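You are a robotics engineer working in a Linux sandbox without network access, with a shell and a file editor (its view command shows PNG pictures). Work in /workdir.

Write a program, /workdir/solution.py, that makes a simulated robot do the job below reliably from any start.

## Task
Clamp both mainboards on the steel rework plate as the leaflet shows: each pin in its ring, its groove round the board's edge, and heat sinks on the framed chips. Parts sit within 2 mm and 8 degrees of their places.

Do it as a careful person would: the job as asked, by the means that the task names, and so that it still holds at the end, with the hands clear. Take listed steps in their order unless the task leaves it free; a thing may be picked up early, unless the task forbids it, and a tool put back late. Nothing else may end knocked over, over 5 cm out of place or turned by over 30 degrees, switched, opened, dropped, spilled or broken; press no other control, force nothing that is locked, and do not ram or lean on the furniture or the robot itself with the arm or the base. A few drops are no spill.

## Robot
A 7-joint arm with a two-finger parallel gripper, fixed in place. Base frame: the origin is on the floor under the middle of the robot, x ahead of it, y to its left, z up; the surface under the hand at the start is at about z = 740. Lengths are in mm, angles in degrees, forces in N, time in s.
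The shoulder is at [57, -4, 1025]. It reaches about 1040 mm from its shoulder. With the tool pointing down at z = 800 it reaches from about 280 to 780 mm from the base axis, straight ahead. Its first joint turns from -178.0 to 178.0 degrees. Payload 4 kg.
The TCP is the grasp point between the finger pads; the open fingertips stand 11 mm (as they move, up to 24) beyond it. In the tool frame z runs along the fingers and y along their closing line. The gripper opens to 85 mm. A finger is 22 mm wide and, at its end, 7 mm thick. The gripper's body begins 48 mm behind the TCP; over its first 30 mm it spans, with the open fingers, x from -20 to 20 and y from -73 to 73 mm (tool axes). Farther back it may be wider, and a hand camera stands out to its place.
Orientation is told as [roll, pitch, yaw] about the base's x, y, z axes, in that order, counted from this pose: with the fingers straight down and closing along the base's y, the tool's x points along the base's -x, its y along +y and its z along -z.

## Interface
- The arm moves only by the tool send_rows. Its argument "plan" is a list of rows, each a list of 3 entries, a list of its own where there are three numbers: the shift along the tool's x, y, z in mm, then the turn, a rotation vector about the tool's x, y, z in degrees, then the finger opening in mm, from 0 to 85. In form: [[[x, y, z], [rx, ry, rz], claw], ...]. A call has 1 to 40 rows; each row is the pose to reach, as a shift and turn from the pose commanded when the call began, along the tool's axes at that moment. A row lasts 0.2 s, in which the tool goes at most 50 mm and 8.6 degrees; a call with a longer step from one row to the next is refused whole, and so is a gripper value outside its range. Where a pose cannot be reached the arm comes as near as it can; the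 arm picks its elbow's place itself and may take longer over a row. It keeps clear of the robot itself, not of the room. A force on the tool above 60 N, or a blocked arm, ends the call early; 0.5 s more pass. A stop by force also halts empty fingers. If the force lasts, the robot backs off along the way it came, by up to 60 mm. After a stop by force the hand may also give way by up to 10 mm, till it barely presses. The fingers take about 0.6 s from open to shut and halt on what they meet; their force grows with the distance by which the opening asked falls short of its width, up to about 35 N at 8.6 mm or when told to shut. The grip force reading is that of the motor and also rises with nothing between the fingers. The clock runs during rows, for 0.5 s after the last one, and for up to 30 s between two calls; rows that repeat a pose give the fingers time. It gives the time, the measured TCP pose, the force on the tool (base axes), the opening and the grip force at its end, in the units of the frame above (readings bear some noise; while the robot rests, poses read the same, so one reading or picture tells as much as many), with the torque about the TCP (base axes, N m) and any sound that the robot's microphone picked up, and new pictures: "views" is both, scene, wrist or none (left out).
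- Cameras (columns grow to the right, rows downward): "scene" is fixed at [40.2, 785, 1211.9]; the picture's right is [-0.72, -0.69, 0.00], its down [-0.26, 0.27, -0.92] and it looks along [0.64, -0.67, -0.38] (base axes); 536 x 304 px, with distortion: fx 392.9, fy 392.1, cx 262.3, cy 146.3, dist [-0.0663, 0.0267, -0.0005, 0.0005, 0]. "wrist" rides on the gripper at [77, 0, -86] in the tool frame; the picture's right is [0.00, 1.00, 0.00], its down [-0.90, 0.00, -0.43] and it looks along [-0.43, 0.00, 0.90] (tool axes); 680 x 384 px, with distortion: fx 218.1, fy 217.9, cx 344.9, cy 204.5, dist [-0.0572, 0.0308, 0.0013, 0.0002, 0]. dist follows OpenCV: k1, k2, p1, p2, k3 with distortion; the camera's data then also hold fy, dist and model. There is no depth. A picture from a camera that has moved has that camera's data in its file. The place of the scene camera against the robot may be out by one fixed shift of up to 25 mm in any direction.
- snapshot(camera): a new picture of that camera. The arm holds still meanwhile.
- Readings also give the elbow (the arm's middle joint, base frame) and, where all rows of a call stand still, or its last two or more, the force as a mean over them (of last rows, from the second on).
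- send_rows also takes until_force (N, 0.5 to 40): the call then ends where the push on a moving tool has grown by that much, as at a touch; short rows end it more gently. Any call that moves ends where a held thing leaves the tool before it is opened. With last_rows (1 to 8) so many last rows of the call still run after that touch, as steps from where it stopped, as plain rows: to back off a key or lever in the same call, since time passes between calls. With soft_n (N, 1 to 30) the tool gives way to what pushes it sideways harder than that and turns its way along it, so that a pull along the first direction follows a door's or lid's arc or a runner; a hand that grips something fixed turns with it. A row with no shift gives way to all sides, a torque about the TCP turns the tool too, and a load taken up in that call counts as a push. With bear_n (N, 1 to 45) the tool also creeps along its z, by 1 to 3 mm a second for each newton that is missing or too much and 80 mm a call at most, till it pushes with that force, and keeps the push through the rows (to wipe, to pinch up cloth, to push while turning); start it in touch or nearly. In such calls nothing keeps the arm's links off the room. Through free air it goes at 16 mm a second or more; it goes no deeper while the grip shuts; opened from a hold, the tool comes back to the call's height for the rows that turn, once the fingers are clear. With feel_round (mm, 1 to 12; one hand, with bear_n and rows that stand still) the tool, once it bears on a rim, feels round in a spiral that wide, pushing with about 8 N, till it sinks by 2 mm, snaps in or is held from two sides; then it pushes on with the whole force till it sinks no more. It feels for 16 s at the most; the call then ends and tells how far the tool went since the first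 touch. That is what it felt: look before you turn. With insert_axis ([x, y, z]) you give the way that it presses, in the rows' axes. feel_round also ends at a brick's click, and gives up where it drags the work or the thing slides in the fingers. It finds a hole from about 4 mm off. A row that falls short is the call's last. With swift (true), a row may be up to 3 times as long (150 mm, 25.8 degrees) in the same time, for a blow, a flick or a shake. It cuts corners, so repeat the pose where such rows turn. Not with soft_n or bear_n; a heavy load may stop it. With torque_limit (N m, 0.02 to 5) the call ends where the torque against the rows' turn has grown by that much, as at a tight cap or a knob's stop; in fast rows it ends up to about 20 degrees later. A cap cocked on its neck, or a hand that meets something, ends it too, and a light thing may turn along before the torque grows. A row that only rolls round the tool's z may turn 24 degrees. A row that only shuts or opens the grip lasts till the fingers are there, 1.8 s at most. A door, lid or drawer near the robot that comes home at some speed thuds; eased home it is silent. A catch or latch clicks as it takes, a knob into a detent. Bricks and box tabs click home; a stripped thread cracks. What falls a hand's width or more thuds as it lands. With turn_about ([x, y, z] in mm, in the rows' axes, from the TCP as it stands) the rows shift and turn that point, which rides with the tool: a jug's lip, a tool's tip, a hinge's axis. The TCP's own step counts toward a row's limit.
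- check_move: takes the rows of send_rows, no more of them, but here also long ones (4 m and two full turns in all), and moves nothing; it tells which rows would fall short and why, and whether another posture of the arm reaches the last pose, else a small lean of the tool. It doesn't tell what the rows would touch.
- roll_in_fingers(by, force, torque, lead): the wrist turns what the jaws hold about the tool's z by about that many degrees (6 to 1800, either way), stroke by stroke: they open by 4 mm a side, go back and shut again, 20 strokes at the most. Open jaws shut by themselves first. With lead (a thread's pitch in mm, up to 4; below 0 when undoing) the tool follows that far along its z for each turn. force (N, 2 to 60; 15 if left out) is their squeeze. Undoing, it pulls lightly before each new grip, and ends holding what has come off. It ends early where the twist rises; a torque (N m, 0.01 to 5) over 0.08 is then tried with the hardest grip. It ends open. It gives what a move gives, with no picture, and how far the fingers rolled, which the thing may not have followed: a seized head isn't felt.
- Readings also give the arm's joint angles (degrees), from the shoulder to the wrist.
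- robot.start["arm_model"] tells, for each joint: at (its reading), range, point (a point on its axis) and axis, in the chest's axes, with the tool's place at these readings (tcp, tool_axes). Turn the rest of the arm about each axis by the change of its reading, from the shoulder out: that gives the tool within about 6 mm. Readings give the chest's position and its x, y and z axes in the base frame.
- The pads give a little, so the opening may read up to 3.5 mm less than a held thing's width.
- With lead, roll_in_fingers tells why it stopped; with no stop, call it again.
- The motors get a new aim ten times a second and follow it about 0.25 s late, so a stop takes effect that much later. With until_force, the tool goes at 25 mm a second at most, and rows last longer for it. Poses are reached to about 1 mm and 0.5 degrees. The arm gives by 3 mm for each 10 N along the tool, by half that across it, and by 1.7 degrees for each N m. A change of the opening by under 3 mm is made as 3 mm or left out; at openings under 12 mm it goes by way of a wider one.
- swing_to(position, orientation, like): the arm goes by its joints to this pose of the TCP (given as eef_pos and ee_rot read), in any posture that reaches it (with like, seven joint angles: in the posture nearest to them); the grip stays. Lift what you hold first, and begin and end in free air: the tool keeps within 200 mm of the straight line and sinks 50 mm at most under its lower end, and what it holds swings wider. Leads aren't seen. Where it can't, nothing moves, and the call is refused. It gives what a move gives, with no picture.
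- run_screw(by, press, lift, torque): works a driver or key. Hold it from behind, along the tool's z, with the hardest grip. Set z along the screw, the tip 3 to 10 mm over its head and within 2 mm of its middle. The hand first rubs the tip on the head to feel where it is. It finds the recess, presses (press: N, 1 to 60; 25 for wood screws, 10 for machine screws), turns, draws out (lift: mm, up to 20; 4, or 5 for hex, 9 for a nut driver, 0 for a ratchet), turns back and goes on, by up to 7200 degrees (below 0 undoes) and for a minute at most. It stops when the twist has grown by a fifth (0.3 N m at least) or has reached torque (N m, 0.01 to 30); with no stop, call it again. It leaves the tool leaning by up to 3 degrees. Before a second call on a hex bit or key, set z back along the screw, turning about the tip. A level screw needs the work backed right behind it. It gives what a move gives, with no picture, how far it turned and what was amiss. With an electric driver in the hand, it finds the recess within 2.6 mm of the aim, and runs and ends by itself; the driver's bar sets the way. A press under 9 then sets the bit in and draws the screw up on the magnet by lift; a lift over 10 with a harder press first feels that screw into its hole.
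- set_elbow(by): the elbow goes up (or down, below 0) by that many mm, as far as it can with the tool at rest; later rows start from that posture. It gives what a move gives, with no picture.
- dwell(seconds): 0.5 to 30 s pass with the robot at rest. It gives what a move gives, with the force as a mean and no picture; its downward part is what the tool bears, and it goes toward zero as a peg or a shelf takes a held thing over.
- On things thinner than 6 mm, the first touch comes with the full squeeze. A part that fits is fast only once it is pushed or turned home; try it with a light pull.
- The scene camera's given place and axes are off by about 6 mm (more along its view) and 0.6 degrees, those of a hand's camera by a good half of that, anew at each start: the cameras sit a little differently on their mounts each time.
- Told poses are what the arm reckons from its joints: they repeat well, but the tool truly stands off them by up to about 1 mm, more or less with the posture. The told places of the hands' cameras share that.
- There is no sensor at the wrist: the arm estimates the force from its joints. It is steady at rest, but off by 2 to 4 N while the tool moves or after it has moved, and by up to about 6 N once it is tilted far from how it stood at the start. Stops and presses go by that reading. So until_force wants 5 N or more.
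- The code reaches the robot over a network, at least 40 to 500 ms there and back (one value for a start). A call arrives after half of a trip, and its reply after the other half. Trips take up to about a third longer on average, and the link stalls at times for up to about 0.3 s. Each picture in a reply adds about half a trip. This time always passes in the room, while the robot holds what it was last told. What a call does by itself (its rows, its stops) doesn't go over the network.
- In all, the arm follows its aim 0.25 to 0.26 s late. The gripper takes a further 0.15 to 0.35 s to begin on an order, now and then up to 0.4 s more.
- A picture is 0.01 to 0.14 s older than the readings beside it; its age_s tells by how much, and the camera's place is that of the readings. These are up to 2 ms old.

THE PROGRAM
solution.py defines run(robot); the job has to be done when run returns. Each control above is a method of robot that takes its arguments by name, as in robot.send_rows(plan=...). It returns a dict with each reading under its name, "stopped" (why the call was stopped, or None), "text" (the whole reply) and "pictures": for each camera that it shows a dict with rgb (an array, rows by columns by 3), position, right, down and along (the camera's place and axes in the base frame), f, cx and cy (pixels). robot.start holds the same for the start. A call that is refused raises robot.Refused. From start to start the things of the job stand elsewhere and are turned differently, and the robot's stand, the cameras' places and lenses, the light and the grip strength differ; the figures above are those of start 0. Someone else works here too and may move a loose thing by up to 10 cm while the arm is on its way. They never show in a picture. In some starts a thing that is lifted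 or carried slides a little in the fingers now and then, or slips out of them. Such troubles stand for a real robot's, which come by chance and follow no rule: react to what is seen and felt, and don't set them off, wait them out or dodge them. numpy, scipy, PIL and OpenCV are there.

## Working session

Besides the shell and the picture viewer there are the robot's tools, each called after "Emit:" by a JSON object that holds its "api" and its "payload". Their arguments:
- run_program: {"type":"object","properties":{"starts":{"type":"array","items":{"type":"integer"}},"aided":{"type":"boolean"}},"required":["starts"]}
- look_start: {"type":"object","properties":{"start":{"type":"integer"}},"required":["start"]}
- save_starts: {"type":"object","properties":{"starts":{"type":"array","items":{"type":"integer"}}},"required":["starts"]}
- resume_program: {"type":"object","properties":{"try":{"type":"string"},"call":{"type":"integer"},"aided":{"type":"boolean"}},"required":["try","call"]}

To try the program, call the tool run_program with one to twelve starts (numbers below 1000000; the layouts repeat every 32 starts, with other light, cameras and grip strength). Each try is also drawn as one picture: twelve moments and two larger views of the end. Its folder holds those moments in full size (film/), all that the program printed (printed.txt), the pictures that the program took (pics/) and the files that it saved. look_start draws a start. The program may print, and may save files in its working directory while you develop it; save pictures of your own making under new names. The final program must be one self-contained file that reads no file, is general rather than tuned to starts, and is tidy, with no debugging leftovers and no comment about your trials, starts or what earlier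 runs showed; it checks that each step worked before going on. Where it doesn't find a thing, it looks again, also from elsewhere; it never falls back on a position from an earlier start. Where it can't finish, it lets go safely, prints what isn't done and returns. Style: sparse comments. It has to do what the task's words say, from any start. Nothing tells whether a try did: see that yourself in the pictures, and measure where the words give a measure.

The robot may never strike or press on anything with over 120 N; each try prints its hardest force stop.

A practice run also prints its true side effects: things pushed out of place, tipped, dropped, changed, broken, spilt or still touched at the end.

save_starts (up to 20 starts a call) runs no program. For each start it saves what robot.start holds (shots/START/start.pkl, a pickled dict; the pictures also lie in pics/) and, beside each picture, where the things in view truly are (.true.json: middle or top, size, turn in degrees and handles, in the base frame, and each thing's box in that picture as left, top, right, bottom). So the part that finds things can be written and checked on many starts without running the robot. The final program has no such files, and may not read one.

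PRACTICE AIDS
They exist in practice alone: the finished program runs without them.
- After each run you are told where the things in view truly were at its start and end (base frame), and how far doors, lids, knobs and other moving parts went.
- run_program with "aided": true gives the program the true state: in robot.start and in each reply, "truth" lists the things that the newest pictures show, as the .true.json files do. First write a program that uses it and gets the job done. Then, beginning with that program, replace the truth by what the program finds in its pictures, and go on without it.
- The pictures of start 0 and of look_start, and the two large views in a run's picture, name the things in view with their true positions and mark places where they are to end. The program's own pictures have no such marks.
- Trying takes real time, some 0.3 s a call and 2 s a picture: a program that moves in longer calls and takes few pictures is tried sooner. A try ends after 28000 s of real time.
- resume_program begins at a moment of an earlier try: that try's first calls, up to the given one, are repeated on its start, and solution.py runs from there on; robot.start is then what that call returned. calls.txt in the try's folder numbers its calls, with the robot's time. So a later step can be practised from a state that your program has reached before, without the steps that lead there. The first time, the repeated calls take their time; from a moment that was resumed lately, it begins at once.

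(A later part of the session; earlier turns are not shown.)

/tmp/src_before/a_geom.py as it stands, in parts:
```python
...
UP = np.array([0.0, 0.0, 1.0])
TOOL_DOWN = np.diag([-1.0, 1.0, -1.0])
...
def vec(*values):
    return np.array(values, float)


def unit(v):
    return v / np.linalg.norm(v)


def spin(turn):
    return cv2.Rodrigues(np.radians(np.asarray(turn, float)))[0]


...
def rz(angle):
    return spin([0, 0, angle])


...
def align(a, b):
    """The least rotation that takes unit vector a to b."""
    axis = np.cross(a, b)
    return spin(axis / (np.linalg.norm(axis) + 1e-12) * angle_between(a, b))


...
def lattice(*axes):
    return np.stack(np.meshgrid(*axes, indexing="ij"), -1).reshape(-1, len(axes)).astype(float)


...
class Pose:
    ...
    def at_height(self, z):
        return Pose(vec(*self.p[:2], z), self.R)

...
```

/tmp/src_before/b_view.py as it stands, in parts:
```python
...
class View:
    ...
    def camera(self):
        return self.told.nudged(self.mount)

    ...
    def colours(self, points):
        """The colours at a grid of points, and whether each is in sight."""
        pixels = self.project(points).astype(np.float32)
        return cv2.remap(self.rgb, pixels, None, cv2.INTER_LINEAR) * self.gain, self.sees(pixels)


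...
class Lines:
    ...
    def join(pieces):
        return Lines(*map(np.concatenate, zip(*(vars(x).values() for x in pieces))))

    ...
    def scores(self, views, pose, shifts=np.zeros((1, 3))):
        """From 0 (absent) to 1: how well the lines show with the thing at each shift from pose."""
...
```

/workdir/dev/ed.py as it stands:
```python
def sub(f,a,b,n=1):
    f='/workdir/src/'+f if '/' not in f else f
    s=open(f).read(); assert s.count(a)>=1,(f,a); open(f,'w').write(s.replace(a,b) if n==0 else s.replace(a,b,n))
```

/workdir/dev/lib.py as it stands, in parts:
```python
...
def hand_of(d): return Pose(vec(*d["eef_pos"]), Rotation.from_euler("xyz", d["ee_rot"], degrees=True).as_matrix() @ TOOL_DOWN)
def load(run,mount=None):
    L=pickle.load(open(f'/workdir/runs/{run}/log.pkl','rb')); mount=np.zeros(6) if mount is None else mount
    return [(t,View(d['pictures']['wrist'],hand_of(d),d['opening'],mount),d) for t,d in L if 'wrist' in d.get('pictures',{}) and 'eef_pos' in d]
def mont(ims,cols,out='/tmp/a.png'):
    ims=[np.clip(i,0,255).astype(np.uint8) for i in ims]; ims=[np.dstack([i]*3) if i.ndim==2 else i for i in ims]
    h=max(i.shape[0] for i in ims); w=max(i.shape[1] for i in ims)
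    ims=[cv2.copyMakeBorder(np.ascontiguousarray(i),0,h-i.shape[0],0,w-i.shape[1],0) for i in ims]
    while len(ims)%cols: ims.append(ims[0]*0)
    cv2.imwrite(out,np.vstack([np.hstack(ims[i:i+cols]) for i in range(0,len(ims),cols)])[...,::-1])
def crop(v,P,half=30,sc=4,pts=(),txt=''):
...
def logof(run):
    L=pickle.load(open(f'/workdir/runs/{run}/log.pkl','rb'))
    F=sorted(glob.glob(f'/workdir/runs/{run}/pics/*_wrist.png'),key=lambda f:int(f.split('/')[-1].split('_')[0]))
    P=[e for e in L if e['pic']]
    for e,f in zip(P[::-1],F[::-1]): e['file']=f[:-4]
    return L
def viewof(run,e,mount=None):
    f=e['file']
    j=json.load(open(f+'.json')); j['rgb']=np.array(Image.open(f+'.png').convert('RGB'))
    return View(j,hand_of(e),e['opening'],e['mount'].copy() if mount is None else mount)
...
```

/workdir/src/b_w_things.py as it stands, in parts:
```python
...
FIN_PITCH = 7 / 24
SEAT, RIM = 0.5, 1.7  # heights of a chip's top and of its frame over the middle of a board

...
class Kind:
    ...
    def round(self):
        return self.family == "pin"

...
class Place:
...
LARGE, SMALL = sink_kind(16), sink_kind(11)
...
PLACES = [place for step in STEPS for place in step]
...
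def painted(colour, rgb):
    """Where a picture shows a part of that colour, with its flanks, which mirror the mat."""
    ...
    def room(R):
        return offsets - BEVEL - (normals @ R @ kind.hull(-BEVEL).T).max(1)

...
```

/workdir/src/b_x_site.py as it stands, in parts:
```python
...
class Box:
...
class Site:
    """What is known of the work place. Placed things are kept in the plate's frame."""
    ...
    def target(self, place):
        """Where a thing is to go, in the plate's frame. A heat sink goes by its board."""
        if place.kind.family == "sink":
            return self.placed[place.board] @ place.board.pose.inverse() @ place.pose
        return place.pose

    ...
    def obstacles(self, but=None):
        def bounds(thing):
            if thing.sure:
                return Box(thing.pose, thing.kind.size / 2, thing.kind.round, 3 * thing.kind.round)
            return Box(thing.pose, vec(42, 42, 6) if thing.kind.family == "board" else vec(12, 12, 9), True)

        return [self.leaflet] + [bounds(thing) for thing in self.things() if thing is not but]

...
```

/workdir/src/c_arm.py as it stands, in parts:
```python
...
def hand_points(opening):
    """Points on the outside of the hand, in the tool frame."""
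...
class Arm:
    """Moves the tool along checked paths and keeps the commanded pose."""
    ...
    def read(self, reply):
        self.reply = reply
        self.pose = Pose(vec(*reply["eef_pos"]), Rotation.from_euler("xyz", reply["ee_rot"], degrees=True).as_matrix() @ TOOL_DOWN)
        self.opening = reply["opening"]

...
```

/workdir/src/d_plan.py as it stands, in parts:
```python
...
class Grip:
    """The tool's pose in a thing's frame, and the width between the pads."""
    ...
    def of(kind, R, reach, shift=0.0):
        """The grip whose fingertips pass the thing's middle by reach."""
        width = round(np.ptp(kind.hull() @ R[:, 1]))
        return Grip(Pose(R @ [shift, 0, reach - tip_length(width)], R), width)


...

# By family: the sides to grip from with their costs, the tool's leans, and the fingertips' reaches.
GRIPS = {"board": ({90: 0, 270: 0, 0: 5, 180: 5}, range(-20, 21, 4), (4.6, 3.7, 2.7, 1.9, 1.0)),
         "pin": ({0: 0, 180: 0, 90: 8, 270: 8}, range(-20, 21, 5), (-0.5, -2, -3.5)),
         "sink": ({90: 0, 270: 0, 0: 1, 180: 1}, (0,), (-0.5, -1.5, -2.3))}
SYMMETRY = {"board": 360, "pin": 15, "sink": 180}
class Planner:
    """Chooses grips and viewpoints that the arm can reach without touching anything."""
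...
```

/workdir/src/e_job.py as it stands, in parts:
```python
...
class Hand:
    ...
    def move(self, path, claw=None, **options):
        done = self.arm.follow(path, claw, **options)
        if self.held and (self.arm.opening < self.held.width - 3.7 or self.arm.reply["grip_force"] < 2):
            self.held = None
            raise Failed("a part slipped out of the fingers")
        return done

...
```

```bash
cd /workdir && cat src/e_job.py
```

```text
@dataclass
class Held:
    """A thing in the fingers: its pose in the tool frame, and where the tool can put it back."""
    kind: Kind
    offset: Pose
    width: int
    home: Pose


class Hand:
    """Moves that keep clear of the work and watch the grip."""

    def __init__(self, robot, site):
        self.arm, self.site = Arm(robot), site
        self.planner = Planner(self.arm, site)
        self.mount, self.held = np.zeros(6), None

    def view(self):
        return View(self.arm.reply["pictures"]["wrist"], self.arm.pose, self.arm.opening, self.mount)

    def solid(self, claw=None):
        """Points of the hand, with its fingers as they are and as asked, and of what it holds."""
        if self.held:
            return np.vstack([hand_points(self.held.width), self.held.offset(self.held.kind.hull())])
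        return np.vstack([hand_points(round(x)) for x in (self.arm.claw, claw or self.arm.claw)])

    def move(self, path, claw=None, **options):
        done = self.arm.follow(path, claw, **options)
        if self.held and (self.arm.opening < self.held.width - 3.7 or self.arm.reply["grip_force"] < 2):
            self.held = None
            raise Failed("a part slipped out of the fingers")
        return done

    def straight(self, goal, step=45.0, rest=0, **options):
        return self.move(self.arm.line(self.arm.aim, goal, step=step) + [goal] * rest, **options)

    def set_claw(self, claw):
        self.move([self.arm.aim] * 2, claw)

    def rise(self):
        goal = self.planner.hover(self.arm.aim, self.solid())
        if np.linalg.norm(goal.p - self.arm.aim.p) > 1.5 and not self.straight(goal, step=6):
            raise Failed("the hand is caught")

    def go(self, goals, claw=None):
        """Travels to the first of the goals that has a clear way, and gives the view from there."""
        arm, planner, solid = self.arm, self.planner, self.solid(claw)
        start = planner.hover(arm.aim, solid)
        for goal in goals:
            if arm.joints(goal) is None or not planner.free(goal, solid):
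                continue
            for on_the_way in (claw, None):
                body = self.solid(on_the_way)
                if path := arm.route(start, goal, lambda x: planner.free(x, body)):
                    path = [start] + path if start.p[2] > arm.aim.p[2] + 2 else path
                    if on_the_way != claw:
                        path = [goal] if self.move(path) else None
                    if not (path and self.move(path + [goal] * 2, claw, look=True)):
                        raise Failed("the arm was stopped on its way")
                    return self.view()
        raise Failed("the arm has no clear way")

    def look_at(self, point, slant, earlier=()):
        return self.go(self.planner.viewpoints(point, slant, earlier, self.solid(85)), 85)

    def feel(self, goal, overshoot=4.0):
        """Comes straight down over goal until it bears lightly on something."""
        arm = self.arm
        for _ in range(5):
            above = goal.at_height(arm.aim.p[2] - 1)
            if self.move([above] + arm.line(above, goal.shifted(-overshoot * UP), step=1), until_force=5):
                break
            depth = arm.pose.p[2] - 2.2
            self.straight(arm.aim.at_height(depth), step=1.2, rest=1, until_force=15, look=True)
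            note("   feel %.2f %.2f" % (depth + 2.2 - goal.p[2], arm.pose.p[2] - goal.p[2]), arm.reply["force"])  # dev
            if arm.pose.p[2] > depth + 1:
                return
        raise Failed("nothing was felt where a surface should be")

    def grasp(self, thing, plan):
        """From the hover over a thing, comes down round it and grips."""
        grip, goal = plan.grip, plan.start @ plan.grip.tool
        for _ in range(2):
            if self.straight(goal, step=4, rest=1, until_force=7) or np.linalg.norm(self.arm.pose.p - goal.p) < 1.5:
                break
        else:
            raise Failed("the fingers met something on their way down")
        self.set_claw(grip.width - 5)
        note("   gripped", self.arm.opening, self.arm.reply["grip_force"], goal.local(self.arm.pose.p))  # dev
        if not grip.width - 3.6 < self.arm.opening < grip.width + 1.5:
            self.set_claw(grip.width + plan.start_spare)
            raise Failed("the fingers did not close on the part as planned")
        self.site.loose.remove(thing)
        self.held = Held(thing.kind, Pose(self.arm.pose.local(plan.start.p) * [1, 0, 1], grip.tool.R.T), grip.width, goal)

    def release(self, spare):
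        """Lets go and rises; gives the pose in which the thing was left."""
        held, self.held = self.held, None
        pose = self.arm.pose @ held.offset
        self.set_claw(held.width + spare)
        return pose

    def set_down(self, goal, spare):
        """Sets the held thing down with the tool at goal, as a loose thing."""
        kind = self.held.kind
        self.rise()
        self.go([self.planner.hover(goal, self.solid())])
        self.straight(goal.shifted(7 * UP), step=4, until_force=7)
        self.feel(goal, 7)
        self.site.loose.append(Thing(kind, Pose(self.release(spare).p, np.eye(3))))
        self.rise()

    def come_clear(self):
        """Puts back what is held, or else lets it go as low as it can, and rises."""
        if self.held:
            try:
                self.set_down(self.held.home, 8)
            except Failed:
                if self.held:
                    self.straight(self.arm.aim.at_height(self.site.table), step=3, until_force=7)
                    self.release(8)
        self.rise()


class Job:
    def __init__(self, robot):
        self.site = Site()
        self.hand = Hand(robot, self.site)
        self.arm, self.planner = self.hand.arm, self.hand.planner
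        self.surveys, self.placings = 0, Counter()

    def find_mat(self):
        site, views = self.site, [self.hand.view()]
        for y in (0, 300, -300, None):
            try:
                site.find_mat(views)
                break
            except Failed:
                if y is None:
                    raise
                self.arm.swing(Pose(vec(420, y, 1080), tool(180)))
                self.hand.move([self.arm.aim], look=True)
                views.append(self.hand.view())
        site.find_leaflet([])
        self.arm.swing(Pose(vec(440, site.mat.pose.p[1], 980), tool(180)))

    def survey(self):
        """Looks over the mat and round it, from other points each time."""
        site, views = self.site, []
        shift = rz(137 * self.surveys) @ [30 * min(self.surveys, 1), 0, 0]
        self.surveys += 1
        for x, y in ((-150, 180), (60, 180), (60, -180), (-150, -180)):
            point = site.mat.pose([x, y, 217]) + shift
            views.append(self.hand.go([Pose(point - [back, 0, 0], tool(180, tilt)) for back in (0, 50) for tilt in range(0, 26, 5)], 85))
        return views

    def prepare(self):
        """Finds the work place, and calibrates the camera on the plate and its height by touch."""
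        site, hand = self.site, self.hand
        overview = self.survey()
        site.find_mat(overview)
        site.find_leaflet(overview)
        site.find_plate(overview)
        middle, close = site.plate.p, []
        bearing = self.planner.bearing(middle)
        for n, yaw in enumerate(range(60, 301, 60)):
            height, side = ((150, 45), (190, -45))[n % 2]
            goals = [Pose(middle + (height + more) * UP - R @ (CAMERA + [-30, side, 0]), R)
                     for more in (0, 40) for R in (tool(bearing + yaw + turn) for turn in (0, 20, -20))]
            close.append(hand.go(goals, 85))
        site.calibrate(close)
        site.find_loose(overview)
        spots = site.plate(lattice([0], [0, -25, 25, -45, 45], [0]))
        spot = max(spots, key=lambda p: min(45, *(box.gap(p) for box in site.obstacles())))
        goal = Pose(spot + tip_length(16) * UP, tool(bearing + 180))
        hand.go([self.planner.hover(goal, hand_points(16))], 16)
        hand.straight(goal.shifted(10 * UP), step=4, until_force=7)
        hand.feel(goal, 10)
        site.level = self.arm.pose.p[2] - tip_length(self.arm.opening)
        note("level", site.level)  # dev
        hand.rise()
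        site.calibrate(close)
        site.find_mat(overview)
        site.find_leaflet(overview)
        site.find_loose(overview)

    def look_again(self):
        site, views = self.site, self.survey()
        try:
            site.track_plate(views)
        except Failed:
            site.find_plate(views)
            site.track_plate(views)
        site.find_loose(views)

    def inspect(self, thing):
        """Finds a loose thing's kind and pose from close by, with more views while there is doubt."""
        site, point, views, found = self.site, thing.pose.p, [], None
        others = site.small_things(thing)
        if thing.kind.family == "board":
            for slant in (0, 35, 35):
                views.append(self.hand.look_at(point, slant, views).without(others))
            found = recognise_board(thing.kind, views, point, site.level + vec(3.7, 5.7, -4.3, -10.3))
        else:
            for n in range(7):
                views.append(self.hand.look_at(point, 35 if n < 3 else 48, views).without(others))
                if n >= 1 + (thing.kind in WARM_KINDS):
                    found, margin = recognise(thing.kind.colour, views, point, site.floors)
                    if margin > (0.2 if found and found.pose.tilt < 10 else 0.5) or (n > 2 and not found):
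                        break
        if not found:
            site.loose.remove(thing)
            raise Failed(f"no {thing.kind.colour} {thing.kind.family} is where one was seen")
        thing.kind, thing.pose, thing.sure = found.kind, found.pose, True

    def pick(self, thing, plan):
        """Grips the thing after a last look at it. False if it has moved since the plan was made."""
        hand, claw = self.hand, plan.grip.width + plan.start_spare
        hover = self.planner.hover(plan.start @ plan.grip.tool, hand_points(plan.grip.width))
        view = hand.go([hover], claw).without(self.site.small_things(thing))
        if not (self.site.nearly_placed(thing) or in_sight(thing, view)):
            before = thing.pose
            self.inspect(thing)
            if np.linalg.norm(thing.pose.p - before.p) > 2:
                return False
            hand.go([hover], claw)
        hand.grasp(thing, plan)
        if thing.kind.family == "board" and abs(thing.pose.p[2] - self.site.level - 3.7) < 1.2:
            self.site.stands.append(Box(thing.pose.at_height(self.site.level - 2), vec(14, 24, 4)))
        if thing.kind.round:
            self.unhook(thing)
        hand.rise()
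        return True

    def unhook(self, pin):
        """Slides a gripped pin off a board's edge, so that it can be lifted."""
        for board in self.site.placed.keys() & BOARDS:
            pose = self.site.plate @ self.site.placed[board]
            local = pose.local(pin.pose.p)
            beyond = abs(local[:2]) - board.kind.size[:2] / 2
            if 0 < beyond.max() < 9 and pin.pose.p[2] < self.site.level + 10:
                out = pose.R[:, beyond.argmax()] * np.sign(local[beyond.argmax()])
                self.hand.held.home = self.arm.aim.shifted((12 - beyond.max()) * out)
                self.hand.straight(self.hand.held.home, step=2)

    def gauge(self, place, rest=None):
        """Measures the plate and the held thing in one picture; gives the place's pose and the thing's pose relative to it.
        With rest, the thing is known to be that far above its place."""
        view, held = self.hand.view(), self.hand.held
        pose = self.arm.pose @ held.offset
        target = (self.site.track_plate([view], [Thing(held.kind, pose)]) @ self.site.target(place)).levelled()
        if rest is not None:
            pose = pose.at_height(target.p[2] + rest)
        board = held.kind.family == "board"
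        pose = held.kind.top.search([view], pose, 6, 0.4, (-2, 0, 2) if board else (0,))[0]
        pose, share = held.kind.top.fit([view], pose, [1, 1, 1, 1, 1, 1] if board else [1, 1, FIRM, FIRM, FIRM, FIRM])
        before = held.offset  # dev
        if share < 0.4:
            note("   gauge failed", share)  # dev
            raise Failed(f"the {place.name} doesn't sit in the fingers as it should")
        held.offset = self.arm.pose.inverse() @ pose
        error = target.inverse() @ pose
        note("   gauge", "in hand", held.offset.p - before.p, "error", error.p, rotvec(error.R), "share %.2f" % share)  # dev
        return target, error

    def holding_at(self, pose):
        """The tool's pose with the held thing at that pose."""
        return pose @ self.hand.held.offset.inverse()

    def seat_board(self, place):
        """Lowers a board onto its pegs, anew while it lands on top of them."""
        hand = self.hand
        target, _ = self.gauge(place)
        for _ in range(5):
            hand.straight(self.holding_at(target.shifted(7 * UP)), step=4, rest=2, until_force=7, look=True)
            target, _ = self.gauge(place)
            hand.feel(self.holding_at(target))
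            target, error = self.gauge(place)
            if error.p[2] < 1.6 and abs(error.p[:2]).max() < 1:
                return
            hand.straight(self.arm.aim.shifted(7 * UP), step=3)
        raise Failed(f"the {place.name} doesn't go onto its pegs")

    def seat_pin(self, place):
        """Sets a pin on the plate outside its ring and slides it in, so that its groove takes the board's edge."""
        hand = self.hand
        target, _ = self.gauge(place)
        outside = self.holding_at(target.shifted(8 * target.R[:, 0]))
        hand.straight(outside.shifted(6 * UP), step=4, until_force=7)
        hand.feel(outside)
        target, error = self.gauge(place, 0)
        level = self.arm.pose.p[2] + 0.1
        self.hand.move([self.arm.aim.at_height(level)], until_force=15)
        for _ in range(4):
            stops = [self.holding_at(target.shifted(out * target.R[:, 0])).at_height(level) for out in (min(error.p[0] + 1.5, 4.5), 0.35)]
            hand.move(self.arm.line(self.arm.aim, stops[0], step=1.5) + self.arm.line(*stops, step=1) + stops[1:], until_force=7, look=True)
            target, error = self.gauge(place, 0)
            if error.p[0] < 0.9 and abs(error.p[1]) < 0.7:
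                return

    def seat_sink(self, place):
        """Lands a heat sink off centre on its frame, and slides it across until it drops in."""
        hand, arm, drop = self.hand, self.arm, RIM - SEAT
        inward = np.sign(place.board.pose.p - place.pose.p) * [1, 1, 0]
        target, _ = self.gauge(place)
        for sides in ([1, 1, 0], [1, 0.3, 0], [0.3, 1, 0], [1, 1, 0]):
            aside = self.holding_at(target.shifted(1.6 * target.R @ (inward * sides) + drop * UP))
            hand.straight(aside.shifted(4 * UP), step=4, until_force=7)
            hand.feel(aside)
            target, error = self.gauge(place, drop)
            rim, home = arm.pose.p[2], self.holding_at(target)
            beyond = home.shifted(-0.9 * target.R @ unit(error.p * [1, 1, 0]) - 0.2 * UP)
            hand.move(arm.line(arm.aim.at_height(beyond.p[2]), beyond, step=0.6) + [beyond] + [home.shifted(-1.8 * UP)] * 3, until_force=12, look=True)
            seated = arm.pose.p[2] < rim - drop / 2
            note("   sank %.2f" % (rim - arm.pose.p[2]), arm.reply["force"])  # dev
            target, error = self.gauge(place, 0 if seated else drop)
            if seated:
                return

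    def measure(self, place, views):
        """A placed thing's pose in the plate's frame, or None if it doesn't show there."""
        site, kind = self.site, place.kind
        others = [Thing(x.kind, site.plate @ pose) for x, pose in site.placed.items() if x is not place and x.board]
        views = [view.without(others if kind.family == "board" else []) for view in views]
        pose = kind.top.search(views, site.plate @ site.placed[place], 5, 0.5)[0]
        pose, share = kind.top.fit(views, pose, [1, 1, 1, FIRM, FIRM, FIRM] if kind.round else [1, 1, 1, 2, 2, 2])
        error = (site.plate @ site.target(place)).inverse() @ pose  # dev
        note("   audit", place.name, error.p, rotvec(error.R), "share %.2f" % share)  # dev
        return site.plate.inverse() @ pose if share > 0.4 else None

    def sits_well(self, place, pose):
        """After two tries for the best fit, less will do: still well within the leaflet's 2 mm and 8 degrees."""
        if pose is None:
            return False
        error = self.site.target(place).inverse() @ pose
        shift, height, turn = (1.25, 0.8, 4) if self.placings[place] < 3 else (1.5, 1.1, 6.5)
        return np.linalg.norm(error.p[:2]) < shift and abs(error.p[2]) < height and (place.kind.round or turn_between(error.R, np.eye(3)) < turn)

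    def audit(self, board, newest=None):
        """Checks a board and all that is on it; what is amiss in two pairs of views counts as loose again."""
        site, sights = self.site, []
        doubtful = [place for place in site.placed if board in (place, place.board)]
        for _ in range(2):
            for _ in range(2):
                view = self.hand.look_at(site.plate(board.pose.p) + 5 * UP, 33, [view for view, _ in sights])
                sights.append((view, site.track_plate([view])))
            views = [view.moved(site.plate @ plate.inverse()) for view, plate in sights]
            poses = {place: self.measure(place, views) for place in doubtful}
            doubtful = [place for place in doubtful if not self.sits_well(place, poses[place])]
            for place, pose in poses.items():
                if place not in doubtful and (place is newest or np.linalg.norm((pose.p - site.placed[place].p)[:2]) > 0.35):
                    site.placed[place] = pose.levelled().at_height(place.pose.p[2])
            if not doubtful:
                return
        for place in doubtful:
            note("AMISS", place.name)  # dev
            if place is not board or not any(x.board is board for x in site.placed):
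                last = site.placed.pop(place)
                site.loose.append(Thing(place.kind, site.plate @ (poses[place] or last), poses[place] is not None))

    def choose(self, place):
        """The loose thing to handle next for a place: one that is in the way, or else the nearest that may suit."""
        site = self.site
        spot = Box(site.plate @ site.target(place), place.kind.size / 2)
        things = [x for x in site.loose if x.kind is place.kind]
        things = things or [x for x in site.loose if not x.sure and x.kind in WARM_KINDS and place.kind in WARM_KINDS]
        if not things:
            raise Failed(f"no part is in sight for the {place.name}")
        thing = min(things, key=lambda x: (x.failures, spot.gap(x.pose.p)))
        strays = [x for x in site.loose if x is not thing and x.kind.family != "board" and not site.nearly_placed(x)]
        return next((x for x in strays if spot.gap(x.pose.p) < 24), thing), thing

    def advance(self, place):
        """One step toward filling a place: a close look at a thing, setting it aside upright, or placing it."""
        site, hand = self.site, self.hand
        thing, wanted = self.choose(place)
        note("==", place.name, thing.kind.colour, thing.kind.size[0], thing.pose.p, thing.sure)  # dev
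        if not thing.sure:
            self.inspect(thing)
            return
        plan = thing is wanted and thing.pose.tilt < 50 and self.planner.direct(thing, place)
        if not plan:
            self.set_aside(thing)
            return
        note("   plan", plan.grip.tool.p, "yaw %.0f" % (plan.start @ plan.grip.tool).yaw, plan.start_spare, plan.end_spare)  # dev
        if not self.pick(thing, plan):
            return
        outside = plan.end.shifted(8 * place.kind.round * plan.end.R[:, 0])
        hand.go([self.planner.hover(self.holding_at(outside), hand.solid())])
        {"board": self.seat_board, "pin": self.seat_pin, "sink": self.seat_sink}[place.kind.family](place)
        site.placed[place] = site.plate.inverse() @ hand.release(plan.end_spare)
        self.placings[place] += 1
        hand.rise()
        self.audit(place.board or place, place)

    def set_aside(self, thing):
        """Moves a thing to a clear spot; where the fingers have no room for that, turns to its neighbours."""
        near = [x for x in self.site.loose if x is not thing and np.linalg.norm(x.pose.p - thing.pose.p) < thing.kind.size[1] / 2 + 45]
        if unsure := [x for x in near if not x.sure]:
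            self.inspect(unsure[0])
            return
        for other in [thing] + near:
            if plan := other.kind.family != "board" and self.planner.restage(other):
                note("   restage", plan.grip.tool.p, "slants %.0f %.0f" % (180 - (plan.start @ plan.grip.tool).tilt, 180 - (plan.end @ plan.grip.tool).tilt), "end tilt %.0f" % plan.end.tilt, plan.end.p)  # dev
                if self.pick(other, plan):
                    self.hand.set_down(plan.end @ plan.grip.tool, plan.end_spare)
                return
        thing.failures += 1
        if thing.failures > 1:
            raise Failed(f"the fingers can't get at a {thing.kind.colour} {thing.kind.family}")

    def open_places(self):
        return [place for place in PLACES if place not in self.site.placed]

    def work(self):
        self.find_mat()
        for tries_left in (2, 1, 0):
            try:
                self.prepare()
                break
            except Failed as trouble:
                note("TROUBLE", trouble)  # dev
                if not tries_left:
                    raise
                self.hand.rise()
        steps, stale, checked = Counter(), False, False
        while not checked:
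            place = next(iter(self.open_places()), None)
            steps[place] += 1
            if steps[place] > 30:
                raise Failed("too many tries")
            try:
                if stale:
                    self.hand.come_clear()
                    self.look_again()
                    stale = False
                if place:
                    self.advance(place)
                else:
                    for board in BOARDS:
                        self.audit(board)
                    checked = not self.open_places()
            except Failed as trouble:
                print(f"Looking again: {trouble}.")
                steps[place] += 2
                stale = True

    def withdraw(self):
        self.hand.come_clear()
        point = vec(440, self.arm.aim.p[1], 960)
        self.hand.go([Pose(point, tool(180)), self.arm.aim.at_height(960)], 85)


def run(robot):
    robot = Logged(robot)  # dev
    job = Job(robot)
    robot.job = job  # dev
    try:
        job.work()
        print("Both boards are clamped and all heat sinks are in place.")
    except (Failed, robot.Refused) as trouble:
        print(f"Stopped: {trouble}. Not done: {', '.join(place.name for place in job.open_places()) or 'the last check'}.")
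    finally:  # dev
        robot.save()  # dev
    try:
        if job.site.leaflet:
            job.withdraw()
    except (Failed, robot.Refused) as trouble:
        print(f"The hand could not withdraw: {trouble}.")
    robot.save(True)  # dev
```

```bash
cd /workdir && cat dev/build.py dev/devhead.py dev/ed.py dev/show.sh dev/lib.py; ls runs | tail -20; ls dev
```

```text
import glob,sys
src=''.join(open(f).read() for f in sorted(glob.glob('/workdir/src/*.py')))
if sys.argv[1:]==['final']:
    src=''.join(l for l in src.splitlines(True) if not l.rstrip().endswith('# dev'))
else:
    src+=open('/workdir/dev/devhead.py').read()
    for f in sys.argv[1:]: src+='\n\n'+open(f).read()
compile(src,'solution.py','exec')
open('/workdir/solution.py','w').write(src); print(len(src.splitlines()),'lines')


import pickle, time
np.set_printoptions(precision=2, suppress=True, linewidth=200)
STATE = {"call": 0, "clock": 0.0}


def note(*a):
    print("[%d %.0f]" % (STATE["call"], STATE["clock"]), *a)


class Logged:
    def __init__(self, robot):
        self.r, self.start, self.Refused, self.log, self.job = robot, robot.start, robot.Refused, [], None

    def __getattr__(self, name):
        def call(**k):
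            STATE["call"] += 1
            d = getattr(self.r, name)(**k)
            STATE["clock"] = d.get("clock", 0)
            e = {a: b for a, b in d.items() if a != "pictures"}
            e.update(call=STATE["call"], name=name, opts={a: b for a, b in k.items() if a != "plan"}, pic=bool(d.get("pictures")))
            if self.job:
                h, s = self.job.hand, self.job.site
                aim = self.job.arm.aim
                if "plan" in k:
                    aim = aim.nudged(np.r_[k["plan"][-1][0], k["plan"][-1][1]])
                    e["claw"], e["rows"] = k["plan"][-1][2], len(k["plan"])
                e.update(aim=(aim.p, aim.R), mount=h.mount.copy(), level=s.level, plate=s.plate and (s.plate.p, s.plate.R),
                         held=h.held and (h.held.kind.colour, h.held.kind.size[0], h.held.offset.p, h.held.offset.R),
                         placed={PLACES.index(x): (p.p, p.R) for x, p in s.placed.items()})
            self.log.append(e)
            if d.get("stopped") and ("until_force" not in k or "force on the tool" not in d["stopped"]):
                note("STOP", d["stopped"])
            if d.get("sound"):
                note("SOUND", d["sound"])
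            return d
        return call

    def save(self, last=False):
        pickle.dump(self.log, open("log.pkl", "wb"))
        if last:
            note("END")
            print(" " * 3000)
def sub(f,a,b,n=1):
    f='/workdir/src/'+f if '/' not in f else f
    s=open(f).read(); assert s.count(a)>=1,(f,a); open(f,'w').write(s.replace(a,b) if n==0 else s.replace(a,b,n))
#!/bin/bash
# usage: show.sh run [regex to drop]
grep -v "blob\|boards g\|leaflet\|^ *$" /workdir/runs/$1/printed.txt | grep -v "${2:-zzzz}" | sed 's/ of the customer board/ C/; s/ of the donor board/ D/; s/  */ /g; s/np.float64//g' | cut -c1-150
import glob,pickle,time,sys,json
for _f in sorted(glob.glob('/workdir/src/*.py')): exec(compile(open(_f).read(),_f,'exec'))
def note(*a):
    if VERB: print(*a)
VERB=True
np.set_printoptions(precision=2,suppress=True,linewidth=200)
def hand_of(d): return Pose(vec(*d["eef_pos"]), Rotation.from_euler("xyz", d["ee_rot"], degrees=True).as_matrix() @ TOOL_DOWN)
def load(run,mount=None):
    L=pickle.load(open(f'/workdir/runs/{run}/log.pkl','rb')); mount=np.zeros(6) if mount is None else mount
    return [(t,View(d['pictures']['wrist'],hand_of(d),d['opening'],mount),d) for t,d in L if 'wrist' in d.get('pictures',{}) and 'eef_pos' in d]
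def mont(ims,cols,out='/tmp/a.png'):
    ims=[np.clip(i,0,255).astype(np.uint8) for i in ims]; ims=[np.dstack([i]*3) if i.ndim==2 else i for i in ims]
    h=max(i.shape[0] for i in ims); w=max(i.shape[1] for i in ims)
    ims=[cv2.copyMakeBorder(np.ascontiguousarray(i),0,h-i.shape[0],0,w-i.shape[1],0) for i in ims]
    while len(ims)%cols: ims.append(ims[0]*0)
    cv2.imwrite(out,np.vstack([np.hstack(ims[i:i+cols]) for i in range(0,len(ims),cols)])[...,::-1])
def crop(v,P,half=30,sc=4,pts=(),txt=''):
    u=np.round(v.project(np.array(P,float))).astype(int); u=np.clip(u,0,[679,383])
    im=cv2.copyMakeBorder(v.rgb,half,half,half,half,0)[u[1]:u[1]+2*half,u[0]:u[0]+2*half]
    im=cv2.resize(im,None,fx=sc,fy=sc,interpolation=cv2.INTER_CUBIC)
    for k,Q in enumerate(pts):
        for q in (v.project(Q) if Q.shape[-1]==3 else Q).reshape(-1,2):
            cv2.circle(im,tuple(np.round(((q-u+half+.5)*sc-.5)*16).astype(int)),14,[(255,0,255),(0,255,0),(255,255,0)][k%3],-1,16,4)
    cv2.putText(im,txt,(2,12),0,.42,(255,255,0),1,16)
    return im
from PIL import Image
def logof(run):
    L=pickle.load(open(f'/workdir/runs/{run}/log.pkl','rb'))
    F=sorted(glob.glob(f'/workdir/runs/{run}/pics/*_wrist.png'),key=lambda f:int(f.split('/')[-1].split('_')[0]))
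    P=[e for e in L if e['pic']]
    for e,f in zip(P[::-1],F[::-1]): e['file']=f[:-4]
    return L
def viewof(run,e,mount=None):
    f=e['file']
    j=json.load(open(f+'.json')); j['rgb']=np.array(Image.open(f+'.png').convert('RGB'))
    return View(j,hand_of(e),e['opening'],e['mount'].copy() if mount is None else mount)
def calls(run,a,b):
    for e in logof(run):
        if a<=e['call']<=b and 'eef_pos' in e:
            h=hand_of(e); aim=Pose(*e['aim'])
            near=[(t['name'][:8],t['centre'],t['yaw'],t['tilt']) for t in e.get('truth',[]) if np.hypot(*(np.array(t['centre'][:2])-h.p[:2]))<14]
            print(e['call'],e['clock'],'r',e.get('rows'),'c',e.get('claw'),h.p,'yaw%.0f'%wrap(h.yaw-180),'lag',h.p-aim.p,rotvec(h.R@aim.R.T).round(1),'F',e['force'],e['opening'],e['grip_force'],(e['stopped'] or '')[:18],near if e['pic'] else '')
002_start1
004_start0
005_start16
006_start16
007_start16
008_start10
008_start20
008_start27
008_start28
008_start29
008_start4
009_start16
010_start16
011_start16
012_start16
013_start16
014_start16
015_start16
ba.py
ba2.py
base.py
build.py
cal.pkl
camlib.py
devhead.py
e1.py
e2.py
e3.py
e4.py
e5.py
ed.py
fine.py
fix16.npy
lib.py
show.sh
t_aud.py
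t_ba3.py
t_ba4.py
t_rec.py
t_scale.py
t_site.py
view.py
x1.py
x2.py
```

View /workdir/start0/pics/000_wrist.png

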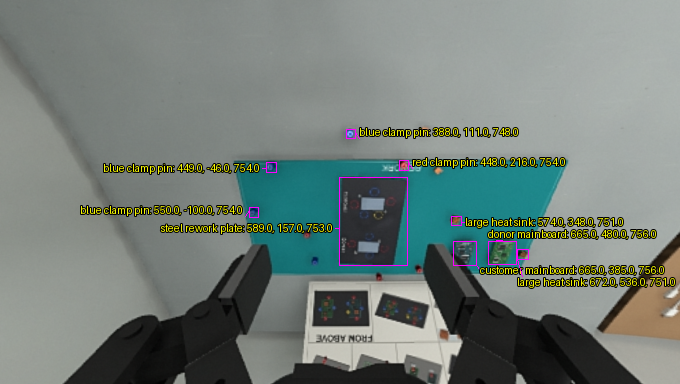

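```bash
cd /workdir && cat > dev/t_sinkg.py <<'EOF'
exec(open('dev/lib.py').read())
run=sys.argv[1]
L=logof(run); ims=[]
for e in L:
    if e.get('file') and e.get('held') and e['held'][0]=='copper':
        kind=LARGE if e['held'][1]>13 else SMALL
        v=viewof(run,e); h=hand_of(e)
        pose=h@Pose(e['held'][2],e['held'][3])
        tr=[t for t in e.get('truth',[]) if 'sink' in t['name'] and np.hypot(*(np.array(t['centre'][:2])-h.p[:2]))<8]
        xs=np.arange(-6,6.1,0.4)
        sc=kind.top.scores([v],pose,np.outer(xs,h.R[:,0]*[1,1,0]))
        across=abs(pose.R[:,0]@h.R[:,0])>0.7
        print(e['call'],kind.size[0],'across' if across else 'along','off',e['held'][2],'true',tr and (np.array(tr[0]['centre'])-h.p)@h.R,' '.join('%d'%min(9,s*12) for s in sc))
        ims.append(crop(v,pose.p,36,3,[pose(kind.top.points)][:0],str(e['call'])))
mont(ims[:24],6)
EOF
python3 dev/t_sinkg.py 013_start16
```

```text
265 16.0 across off [-0.32 -0.   24.63] true [-0.26 -0.04 24.2 ] 1 1 4 5 5 5 4 1 0 0 0 0 0 1 5 6 7 6 5 1 0 0 0 0 0 1 6 9 9 7 4
268 16.0 across off [ 4.74  0.37 24.62] true [-0.06 -0.28 24.4 ] 0 1 8 9 9 9 7 2 0 0 0 0 0 1 6 9 9 7 5 1 0 0 0 0 0 2 4 7 6 5 2
269 16.0 across off [ 0.46  0.4  24.57] true [-0.95  0.46 24.9 ] 4 5 5 5 5 1 0 0 0 0 1 2 8 9 9 9 7 1 0 0 0 0 0 1 6 8 7 6 4 0 0
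281 11.0 along off [ 0.11 -0.   26.73] true [-0.5  -0.25 27.1 ] 2 2 2 2 3 3 2 3 3 3 3 2 2 2 2 2 2 3 3 3 2 1 1 1 2 1 1 1 2 1 1
284 11.0 along off [ 0.26 -0.65 26.74] true [-0.5  -0.25 26.  ] 3 3 3 4 4 4 4 4 4 4 5 5 5 5 6 6 5 5 4 4 4 4 4 4 4 4 4 3 2 2 2
285 11.0 along off [ 0.26 -0.26 26.23] true [-0.3  0.1 26.6] 3 4 4 4 4 5 5 5 5 6 6 7 7 7 7 7 7 6 6 5 5 4 4 4 4 4 4 3 3 3 2
332 16.0 along off [ 0.19  0.   25.23] true [-0.76  0.24 25.3 ] 4 4 4 5 5 5 5 5 5 5 5 5 6 6 7 7 6 5 5 5 5 5 4 4 4 4 4 4 3 3 3
335 16.0 along off [ 0.28 -0.37 25.23] true [-0.15 -0.64 24.8 ] 3 4 4 4 4 4 4 5 5 5 6 7 7 8 8 8 8 7 7 7 6 6 5 5 5 5 5 4 4 4 4
336 16.0 along off [ 0.16 -0.36 25.06] true [-0.51 -0.55 25.2 ] 4 5 4 4 4 4 5 6 6 7 7 8 8 8 8 8 8 8 7 7 6 6 6 6 6 6 6 6 5 5 4
348 11.0 along off [-0.04 -0.   26.43] true [-0.65 -0.3  26.7 ] 0 0 0 1 1 1 1 1 2 2 2 2 2 3 4 4 4 5 5 5 5 5 4 4 5 5 5 4 4 3 3
351 11.0 along off [ 1.51 -0.54 26.43] true [-1.15 -0.3  26.1 ] 2 2 3 3 3 4 4 5 5 6 6 6 6 6 5 5 5 5 4 5 5 5 5 4 3 3 2 2 2 1 1
352 11.0 along off [-0.43 -0.41 26.51] true [-0.69 -0.25 26.6 ] 0 1 0 0 1 1 2 2 1 2 3 3 4 4 5 6 6 6 6 5 5 5 5 5 5 5 5 5 4 3 3
```

View /tmp/a.png

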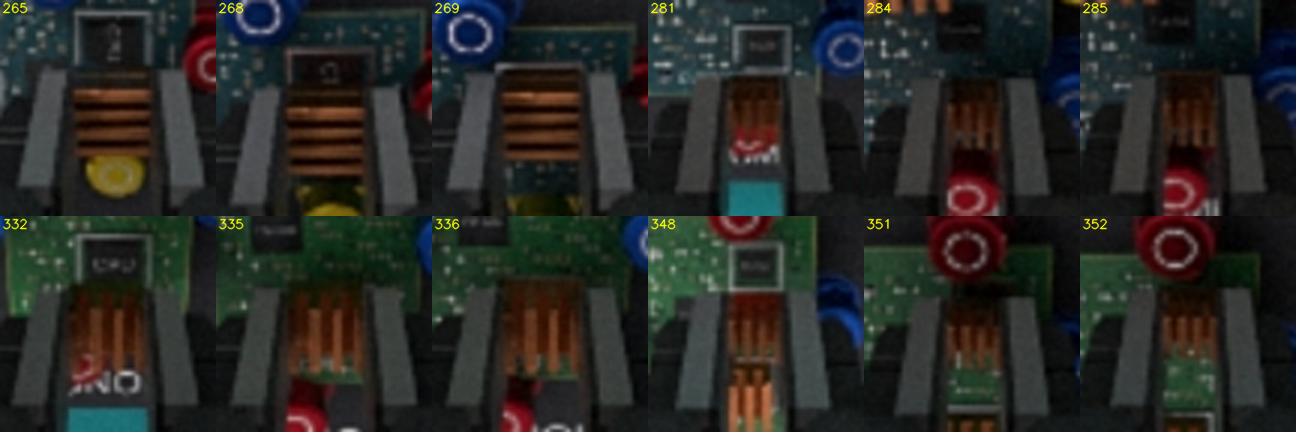

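```bash
cd /workdir && cat > /tmp/p1.py <<'EOF'
exec(open('dev/ed.py').read())
# release without the press
sub('e_job.py','''        """Lets go and rises; gives the pose in which the thing was left."""
        held, self.held = self.held, None
        pose = self.arm.pose @ held.offset
''','''        """Eases the press and lets go; gives the pose in which the thing was left."""
        arm = self.arm
        pose = arm.pose @ self.held.offset
        if arm.aim.p[2] < arm.pose.p[2] - 0.3:
            self.move([arm.aim.at_height(arm.pose.p[2])], until_force=15)
        held, self.held = self.held, None
''')
sub('b_w_things.py','SEAT, RIM = 0.5, 1.7','SEAT, RIM = 0.15, 1.65')
sub('d_plan.py','''# By family: the sides to grip from with their costs, the tool's leans, and the fingertips' reaches.
GRIPS = {"board": ({90: 0, 270: 0, 0: 5, 180: 5}, range(-20, 21, 4), (4.6, 3.7, 2.7, 1.9, 1.0)),
         "pin": ({0: 0, 180: 0, 90: 8, 270: 8}, range(-20, 21, 5), (-0.5, -2, -3.5)),
         "sink": ({90: 0, 270: 0, 0: 1, 180: 1}, (0,), (-0.5, -1.5, -2.3))}''','''# By family: the sides to grip from with their costs, the tool's leans, the fingertips' reaches, and their shifts.
GRIPS = {"board": ({90: 0, 270: 0, 0: 5, 180: 5}, range(-20, 21, 4), (4.6, 3.7, 2.7, 1.9, 1.0), (0,)),
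         "pin": ({0: 0, 180: 0, 90: 8, 270: 8}, range(-20, 21, 5), (-0.5, -2, -3.5), (0,)),
         "sink": ({0: 0, 180: 0, 90: 5, 270: 5}, (0, -10, 10, -20, 20), (-0.5, -1.5, -2.3), (0, -2, 2, -4, 4))}''')
EOF
python3 /tmp/p1.py && cat > dev/t_grips.py <<'EOF'
exec(open('dev/lib.py').read())
import types
start=pickle.load(open(glob.glob('/workdir/shots/*/start.pkl')[0],'rb'))
arm=Arm(types.SimpleNamespace(start=start))
site=Site(); site.plate=Pose(vec(560,0,752),rz(90)); site.mat=Box(Pose(vec(560,0,743),np.eye(3)),vec(120,300,3)); site.leaflet=Box(Pose(vec(1900,0,800),np.eye(3)),vec(10,10,10))
pl=Planner(arm,site)
for place in PLACES:
    if place.kind.family=='sink':
        kind=place.kind; boxes=site.obstacles(); end=site.plate@site.target(place)
        sides,leans,reaches,shifts=GRIPS['sink']; out=[]
        for side,lean,reach,shift in itertools.product((0,90),leans,reaches,shifts):
            grip=Grip.of(kind,rz(side)@spin([0,lean,0])@TOOL_DOWN,reach,shift)
            spare,gap,floor=pl.room(end@grip.tool,grip.width,boxes,(8,5,3,2))
            pts=(end@grip.tool)(hand_points(grip.width))
            out.append((round(gap,1),side,lean,reach,shift,spare,round(pts[:,2].min(),1)))
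        print(place.name)
        for side in (0,90):
            print('  plain',[o for o in out if o[1]==side and o[2]==0 and o[4]==0])
            print('  nolean',sorted([o for o in out if o[1]==side and o[2]==0],reverse=True)[:4])
            print('  best',sorted([o for o in out if o[1]==side],reverse=True)[:4])
    site.placed[place]=place.pose
EOF
python3 dev/t_grips.py | sed 's/np.float64//g'
```

```text
large heat sink of the customer board
  plain [((0.2), 0, 0, -0.5, 0, 2, (763.8)), ((0.2), 0, 0, -1.5, 0, 2, (764.8)), ((0.3), 0, 0, -2.3, 0, 2, (765.6))]
  nolean [((0.5), 0, 0, -0.5, 2, 2, (763.8)), ((0.5), 0, 0, -0.5, -2, 2, (763.8)), ((0.5), 0, 0, -1.5, 2, 2, (764.8)), ((0.5), 0, 0, -1.5, -2, 2, (764.8))]
  best [((0.6), 0, 20, -2.3, -2, 2, (761.7)), ((0.6), 0, 10, -2.3, -2, 2, (763.7)), ((0.5), 0, 20, -1.5, -2, 2, (761.0)), ((0.5), 0, 20, -2.3, 2, 2, (763.1))]
  plain [((-1.7), 90, 0, -0.5, 0, 2, (763.8)), ((-1.0), 90, 0, -1.5, 0, 2, (764.8)), ((-0.9), 90, 0, -2.3, 0, 2, (765.6))]
  nolean [((1.3), 90, 0, -2.3, -4, 2, (765.6)), ((0.9), 90, 0, -1.5, -4, 2, (764.8)), ((0.5), 90, 0, -0.5, -4, 2, (763.8)), ((0.3), 90, 0, -2.3, -2, 2, (765.6))]
  best [((1.8), 90, 10, -1.5, -4, 3, (762.6)), ((1.7), 90, 20, -2.3, -2, 5, (761.7)), ((1.7), 90, 20, -2.3, -4, 8, (761.1)), ((1.7), 90, 10, -2.3, -4, 8, (763.4))]
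small heat sink of the customer board
  plain [((-2.3), 0, 0, -0.5, 0, 2, (763.8)), ((-2.3), 0, 0, -1.5, 0, 2, (764.8)), ((-2.0), 0, 0, -2.3, 0, 2, (765.7))]
  nolean [((-1.7), 0, 0, -2.3, 2, 2, (765.7)), ((-1.9), 0, 0, -0.5, 2, 2, (763.8)), ((-1.9), 0, 0, -1.5, 2, 2, (764.8)), ((-1.9), 0, 0, -2.3, -2, 2, (765.7))]
  best [((-0.8), 0, 20, -2.3, 0, 2, (762.4)), ((-0.9), 0, 20, -2.3, 4, 2, (763.8)), ((-1.1), 0, 20, -2.3, 2, 2, (763.1)), ((-1.4), 0, 10, -2.3, 2, 2, (764.4))]
  plain [((-1.9), 90, 0, -0.5, 0, 2, (763.8)), ((-1.9), 90, 0, -1.5, 0, 2, (764.8)), ((-1.7), 90, 0, -2.3, 0, 2, (765.7))]
  nolean [((-1.4), 90, 0, -2.3, -2, 2, (765.7)), ((-1.5), 90, 0, -0.5, -2, 2, (763.8)), ((-1.5), 90, 0, -1.5, -2, 2, (764.8)), ((-1.5), 90, 0, -2.3, 2, 2, (765.7))]
  best [((-0.6), 90, -20, -2.3, 0, 2, (762.4)), ((-0.7), 90, -20, -2.3, -2, 2, (763.1)), ((-0.7), 90, -20, -2.3, -4, 2, (763.8)), ((-1.1), 90, -10, -2.3, -2, 2, (764.4))]
large heat sink of the donor board
  plain [((-0.8), 0, 0, -0.5, 0, 2, (763.8)), ((-0.8), 0, 0, -1.5, 0, 2, (764.8)), ((-0.7), 0, 0, -2.3, 0, 2, (765.6))]
  nolean [((0.4), 0, 0, -2.3, -4, 2, (765.6)), ((0.1), 0, 0, -1.5, -4, 2, (764.8)), ((-0.3), 0, 0, -0.5, -4, 2, (763.8)), ((-0.4), 0, 0, -2.3, 2, 2, (765.6))]
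  best [((1.5), 0, 20, -2.3, -4, 2, (761.1)), ((1.3), 0, 20, -2.3, 0, 2, (762.4)), ((1.2), 0, 20, -2.3, 4, 2, (763.8)), ((1.2), 0, 20, -2.3, 2, 2, (763.1))]
  plain [((4.3), 90, 0, -0.5, 0, 8, (763.8)), ((4.5), 90, 0, -1.5, 0, 8, (764.8)), ((4.7), 90, 0, -2.3, 0, 8, (765.6))]
  nolean [((4.7), 90, 0, -2.3, 0, 8, (765.6)), ((4.5), 90, 0, -1.5, 0, 8, (764.8)), ((4.3), 90, 0, -0.5, 0, 8, (763.8)), ((3.2), 90, 0, -2.3, -2, 8, (765.6))]
  best [((5.0), 90, -10, -2.3, -2, 8, (764.4)), ((4.9), 90, 10, -2.3, 2, 8, (764.4)), ((4.7), 90, 0, -2.3, 0, 8, (765.6)), ((4.5), 90, 0, -1.5, 0, 8, (764.8))]
small heat sink of the donor board
  plain [((-2.8), 0, 0, -0.5, 0, 2, (763.8)), ((-2.8), 0, 0, -1.5, 0, 2, (764.8)), ((-2.3), 0, 0, -2.3, 0, 2, (765.7))]
  nolean [((-2.3), 0, 0, -2.3, 4, 2, (765.7)), ((-2.3), 0, 0, -2.3, 2, 2, (765.7)), ((-2.3), 0, 0, -2.3, 0, 2, (765.7)), ((-2.3), 0, 0, -2.3, -2, 2, (765.7))]
  best [((-1.8), 0, 20, -2.3, 2, 2, (763.1)), ((-1.9), 0, 20, -2.3, -2, 2, (761.7)), ((-1.9), 0, 10, -2.3, -2, 2, (763.7)), ((-2.0), 0, 10, -2.3, 2, 2, (764.4))]
  plain [((-0.5), 90, 0, -0.5, 0, 2, (763.8)), ((0.0), 90, 0, -1.5, 0, 2, (764.8)), ((0.6), 90, 0, -2.3, 0, 2, (765.7))]
  nolean [((0.6), 90, 0, -2.3, 0, 2, (765.7)), ((0.0), 90, 0, -1.5, 0, 2, (764.8)), ((-0.0), 90, 0, -2.3, -2, 8, (765.7)), ((-0.5), 90, 0, -0.5, 0, 2, (763.8))]
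  best [((2.1), 90, 20, -2.3, 4, 8, (763.8)), ((1.6), 90, -20, -1.5, -4, 2, (763.0)), ((1.5), 90, 20, -1.5, 4, 3, (763.0)), ((1.4), 90, -20, -2.3, -4, 2, (763.8))]
```

```bash
cd /workdir && dev/show.sh 013_start16 | grep -n "recognise\|no clear\|Looking\|TROUBLE" | head -50; cat dev/t_rec.py
```

```text
38:[50 144] recognise yellow 15.0 [ 638.38 -163.44 753.77] up [ 0. -0. 1.] miss 0.24/0.32 margin 1.80 views 3
55:[66 180] recognise blue 15.0 [471.07 168.96 753.77] up [ 0. -0. 1.] miss 0.11/0.12 margin 1.20 views 2
73:[82 217] recognise blue 15.0 [739.34 35.93 753.77] up [-0. 0. 1.] miss 0.16/0.16 margin 1.20 views 2
92:[98 254] recognise red 15.0 [709.12 -13.22 753.77] up [0. 0. 1.] miss 0.19/0.22 margin 1.20 views 2
116:[116 294] recognise red 15.0 [674.95 -34.96 757.35] up [ 0.02 -0.53 0.85] miss 0.35/1.09 margin 1.35 views 2
119:Looking again: the arm has no clear way.
122:[122 311] recognise red 15.0 [675.25 -34.93 756.69] up [ 0. -0.51 0.86] miss 0.36/1.02 margin 1.07 views 2
125:Looking again: the arm has no clear way.
128:[128 328] recognise red 15.0 [675.27 -36.26 753.77] up [-0. -0. 1.] miss 0.33/0.33 margin 1.20 views 2
149:[144 363] recognise blue 15.0 [ 429.04 -194.28 747.77] up [0. 0. 1.] miss 0.19/0.20 margin 1.20 views 2
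158:Looking again: the plate is not where it was.
162:[165 416] recognise blue 15.0 [ 429.73 -194.42 747.77] up [-0. 0. 1.] miss 0.13/0.14 margin 1.20 views 2
165:Looking again: no blue pin is where one was seen.
168:[176 449] recognise blue 15.0 [ 673.04 -258.32 753.77] up [0. 0. 1.] miss 0.11/0.11 margin 1.20 views 2
185:[192 484] recognise blue 15.0 [ 337.7 -230.38 747.77] up [ 0. -0. 1.] miss 0.12/0.13 margin 1.20 views 2
203:[208 519] recognise red 15.0 [673.42 -81.47 753.77] up [-0. 0. 1.] miss 0.32/0.43 margin 1.20 views 2
246:[243 596] recognise red 15.0 [ 516.28 -251.47 753.77] up [0. 0. 1.] miss 0.24/0.26 margin 1.20 views 2
266:[260 635] recognise copper 16.0 [560.33 267.47 751.27] up [-0. 0. 1.] miss 0.15/0.21 margin 3.60 views 3
289:[276 672] recognise copper 11.0 [351.08 131.52 745.27] up [0. 0. 1.] miss 0.20/0.21 margin 1.46 views 3
362:[327 790] recognise copper 16.0 [545.41 324.65 751.27] up [ 0. -0. 1.] miss 0.15/0.23 margin 3.83 views 3
384:[343 828] recognise copper 11.0 [457.67 372.46 751.27] up [ 0. -0. 1.] miss 0.25/0.27 margin 1.31 views 3
414:Looking again: the plate is not where it was.
420:[376 908] recognise red 15.0 [621.3 3.63 759.77] up [0. 0. 1.] miss 0.28/0.33 margin 1.20 views 2
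exec(open('dev/lib.py').read())
cal=pickle.load(open('dev/cal.pkl','rb')); VERB=False
for s in (4,10,20,27,28,29):
    V=load(f'008_start{s}',cal[s][0]); groups=[]
    for t,v,d in V:
        if d.get('info') and ('sink' in t or 'yellow' in t):
            if groups and groups[-1][0]==d['info']: groups[-1][1].append(v)
            else: groups.append((d['info'],[v]))
    for info,vs in groups:
        col='copper'; c=vec(*info['centre']); t0=time.time()
        T,mg=recognise(col,vs,c+[2,-2,1],lambda p:[740 if info['foot_top_z'][0]<744 else 746]); P=T.pose
        pl=[tangent_planes(v,col,c) for v in vs]; pl=[x for x in pl if x]
        print(s,info['name'][:10],'|',T.kind.size[0],(P.p-c).round(1),'tilt',info['tilt'],round(P.tilt),'dyaw',round(wrap(P.yaw-info['yaw'],180)),'margin %.2f'%mg,len(pl),np.array([fit_solid(k,pl,ATTITUDES)[1] for k in WARM_KINDS]),'%.1f'%(time.time()-t0))
```

```bash
cd /workdir && cat > dev/t_red.py <<'EOF'
exec(open('dev/lib.py').read())
L={e['call']:e for e in logof('013_start16')}
ims=[]
def tile(v,point,colour):
    eye=v.camera.p; axes=align(-UP,unit(point-eye)); span=np.arange(-20,20.1,0.3)
    flat=lattice(span,span,[0]).reshape(len(span),len(span),3)
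    rgb,seen=v.colours(point+flat@axes.T); b=cv2.GaussianBlur(rgb,(0,0),1.2)
    m=painted(colour,b); m2=b.max(-1)<26
    return [np.clip(rgb*1.5,0,255),np.dstack([m*255,m2*255,m2*0])]
for c,p in ((115,[675.2,-36,754]),(116,[675.2,-36,754]),(97,[709,-13,754]),(98,[709,-13,754]),(207,[673.4,-81.5,754]),(208,[673.4,-81.5,754]),(375,[621.3,3.6,760]),(376,[621.3,3.6,760])):
    ims+=tile(viewof('013_start16',L[c]),vec(*p),'red')
cal=pickle.load(open('dev/cal.pkl','rb'))
for s in (4,10,20,29):
    for t,v,d in load(f'008_start{s}',cal[s][0]):
        if d.get('info') and 'red' in t and len(ims)<48: ims+=tile(v,vec(*d['info']['centre']),'red')
mont(ims,8)
EOF
python3 dev/t_red.py
```

```text
(no output)
```

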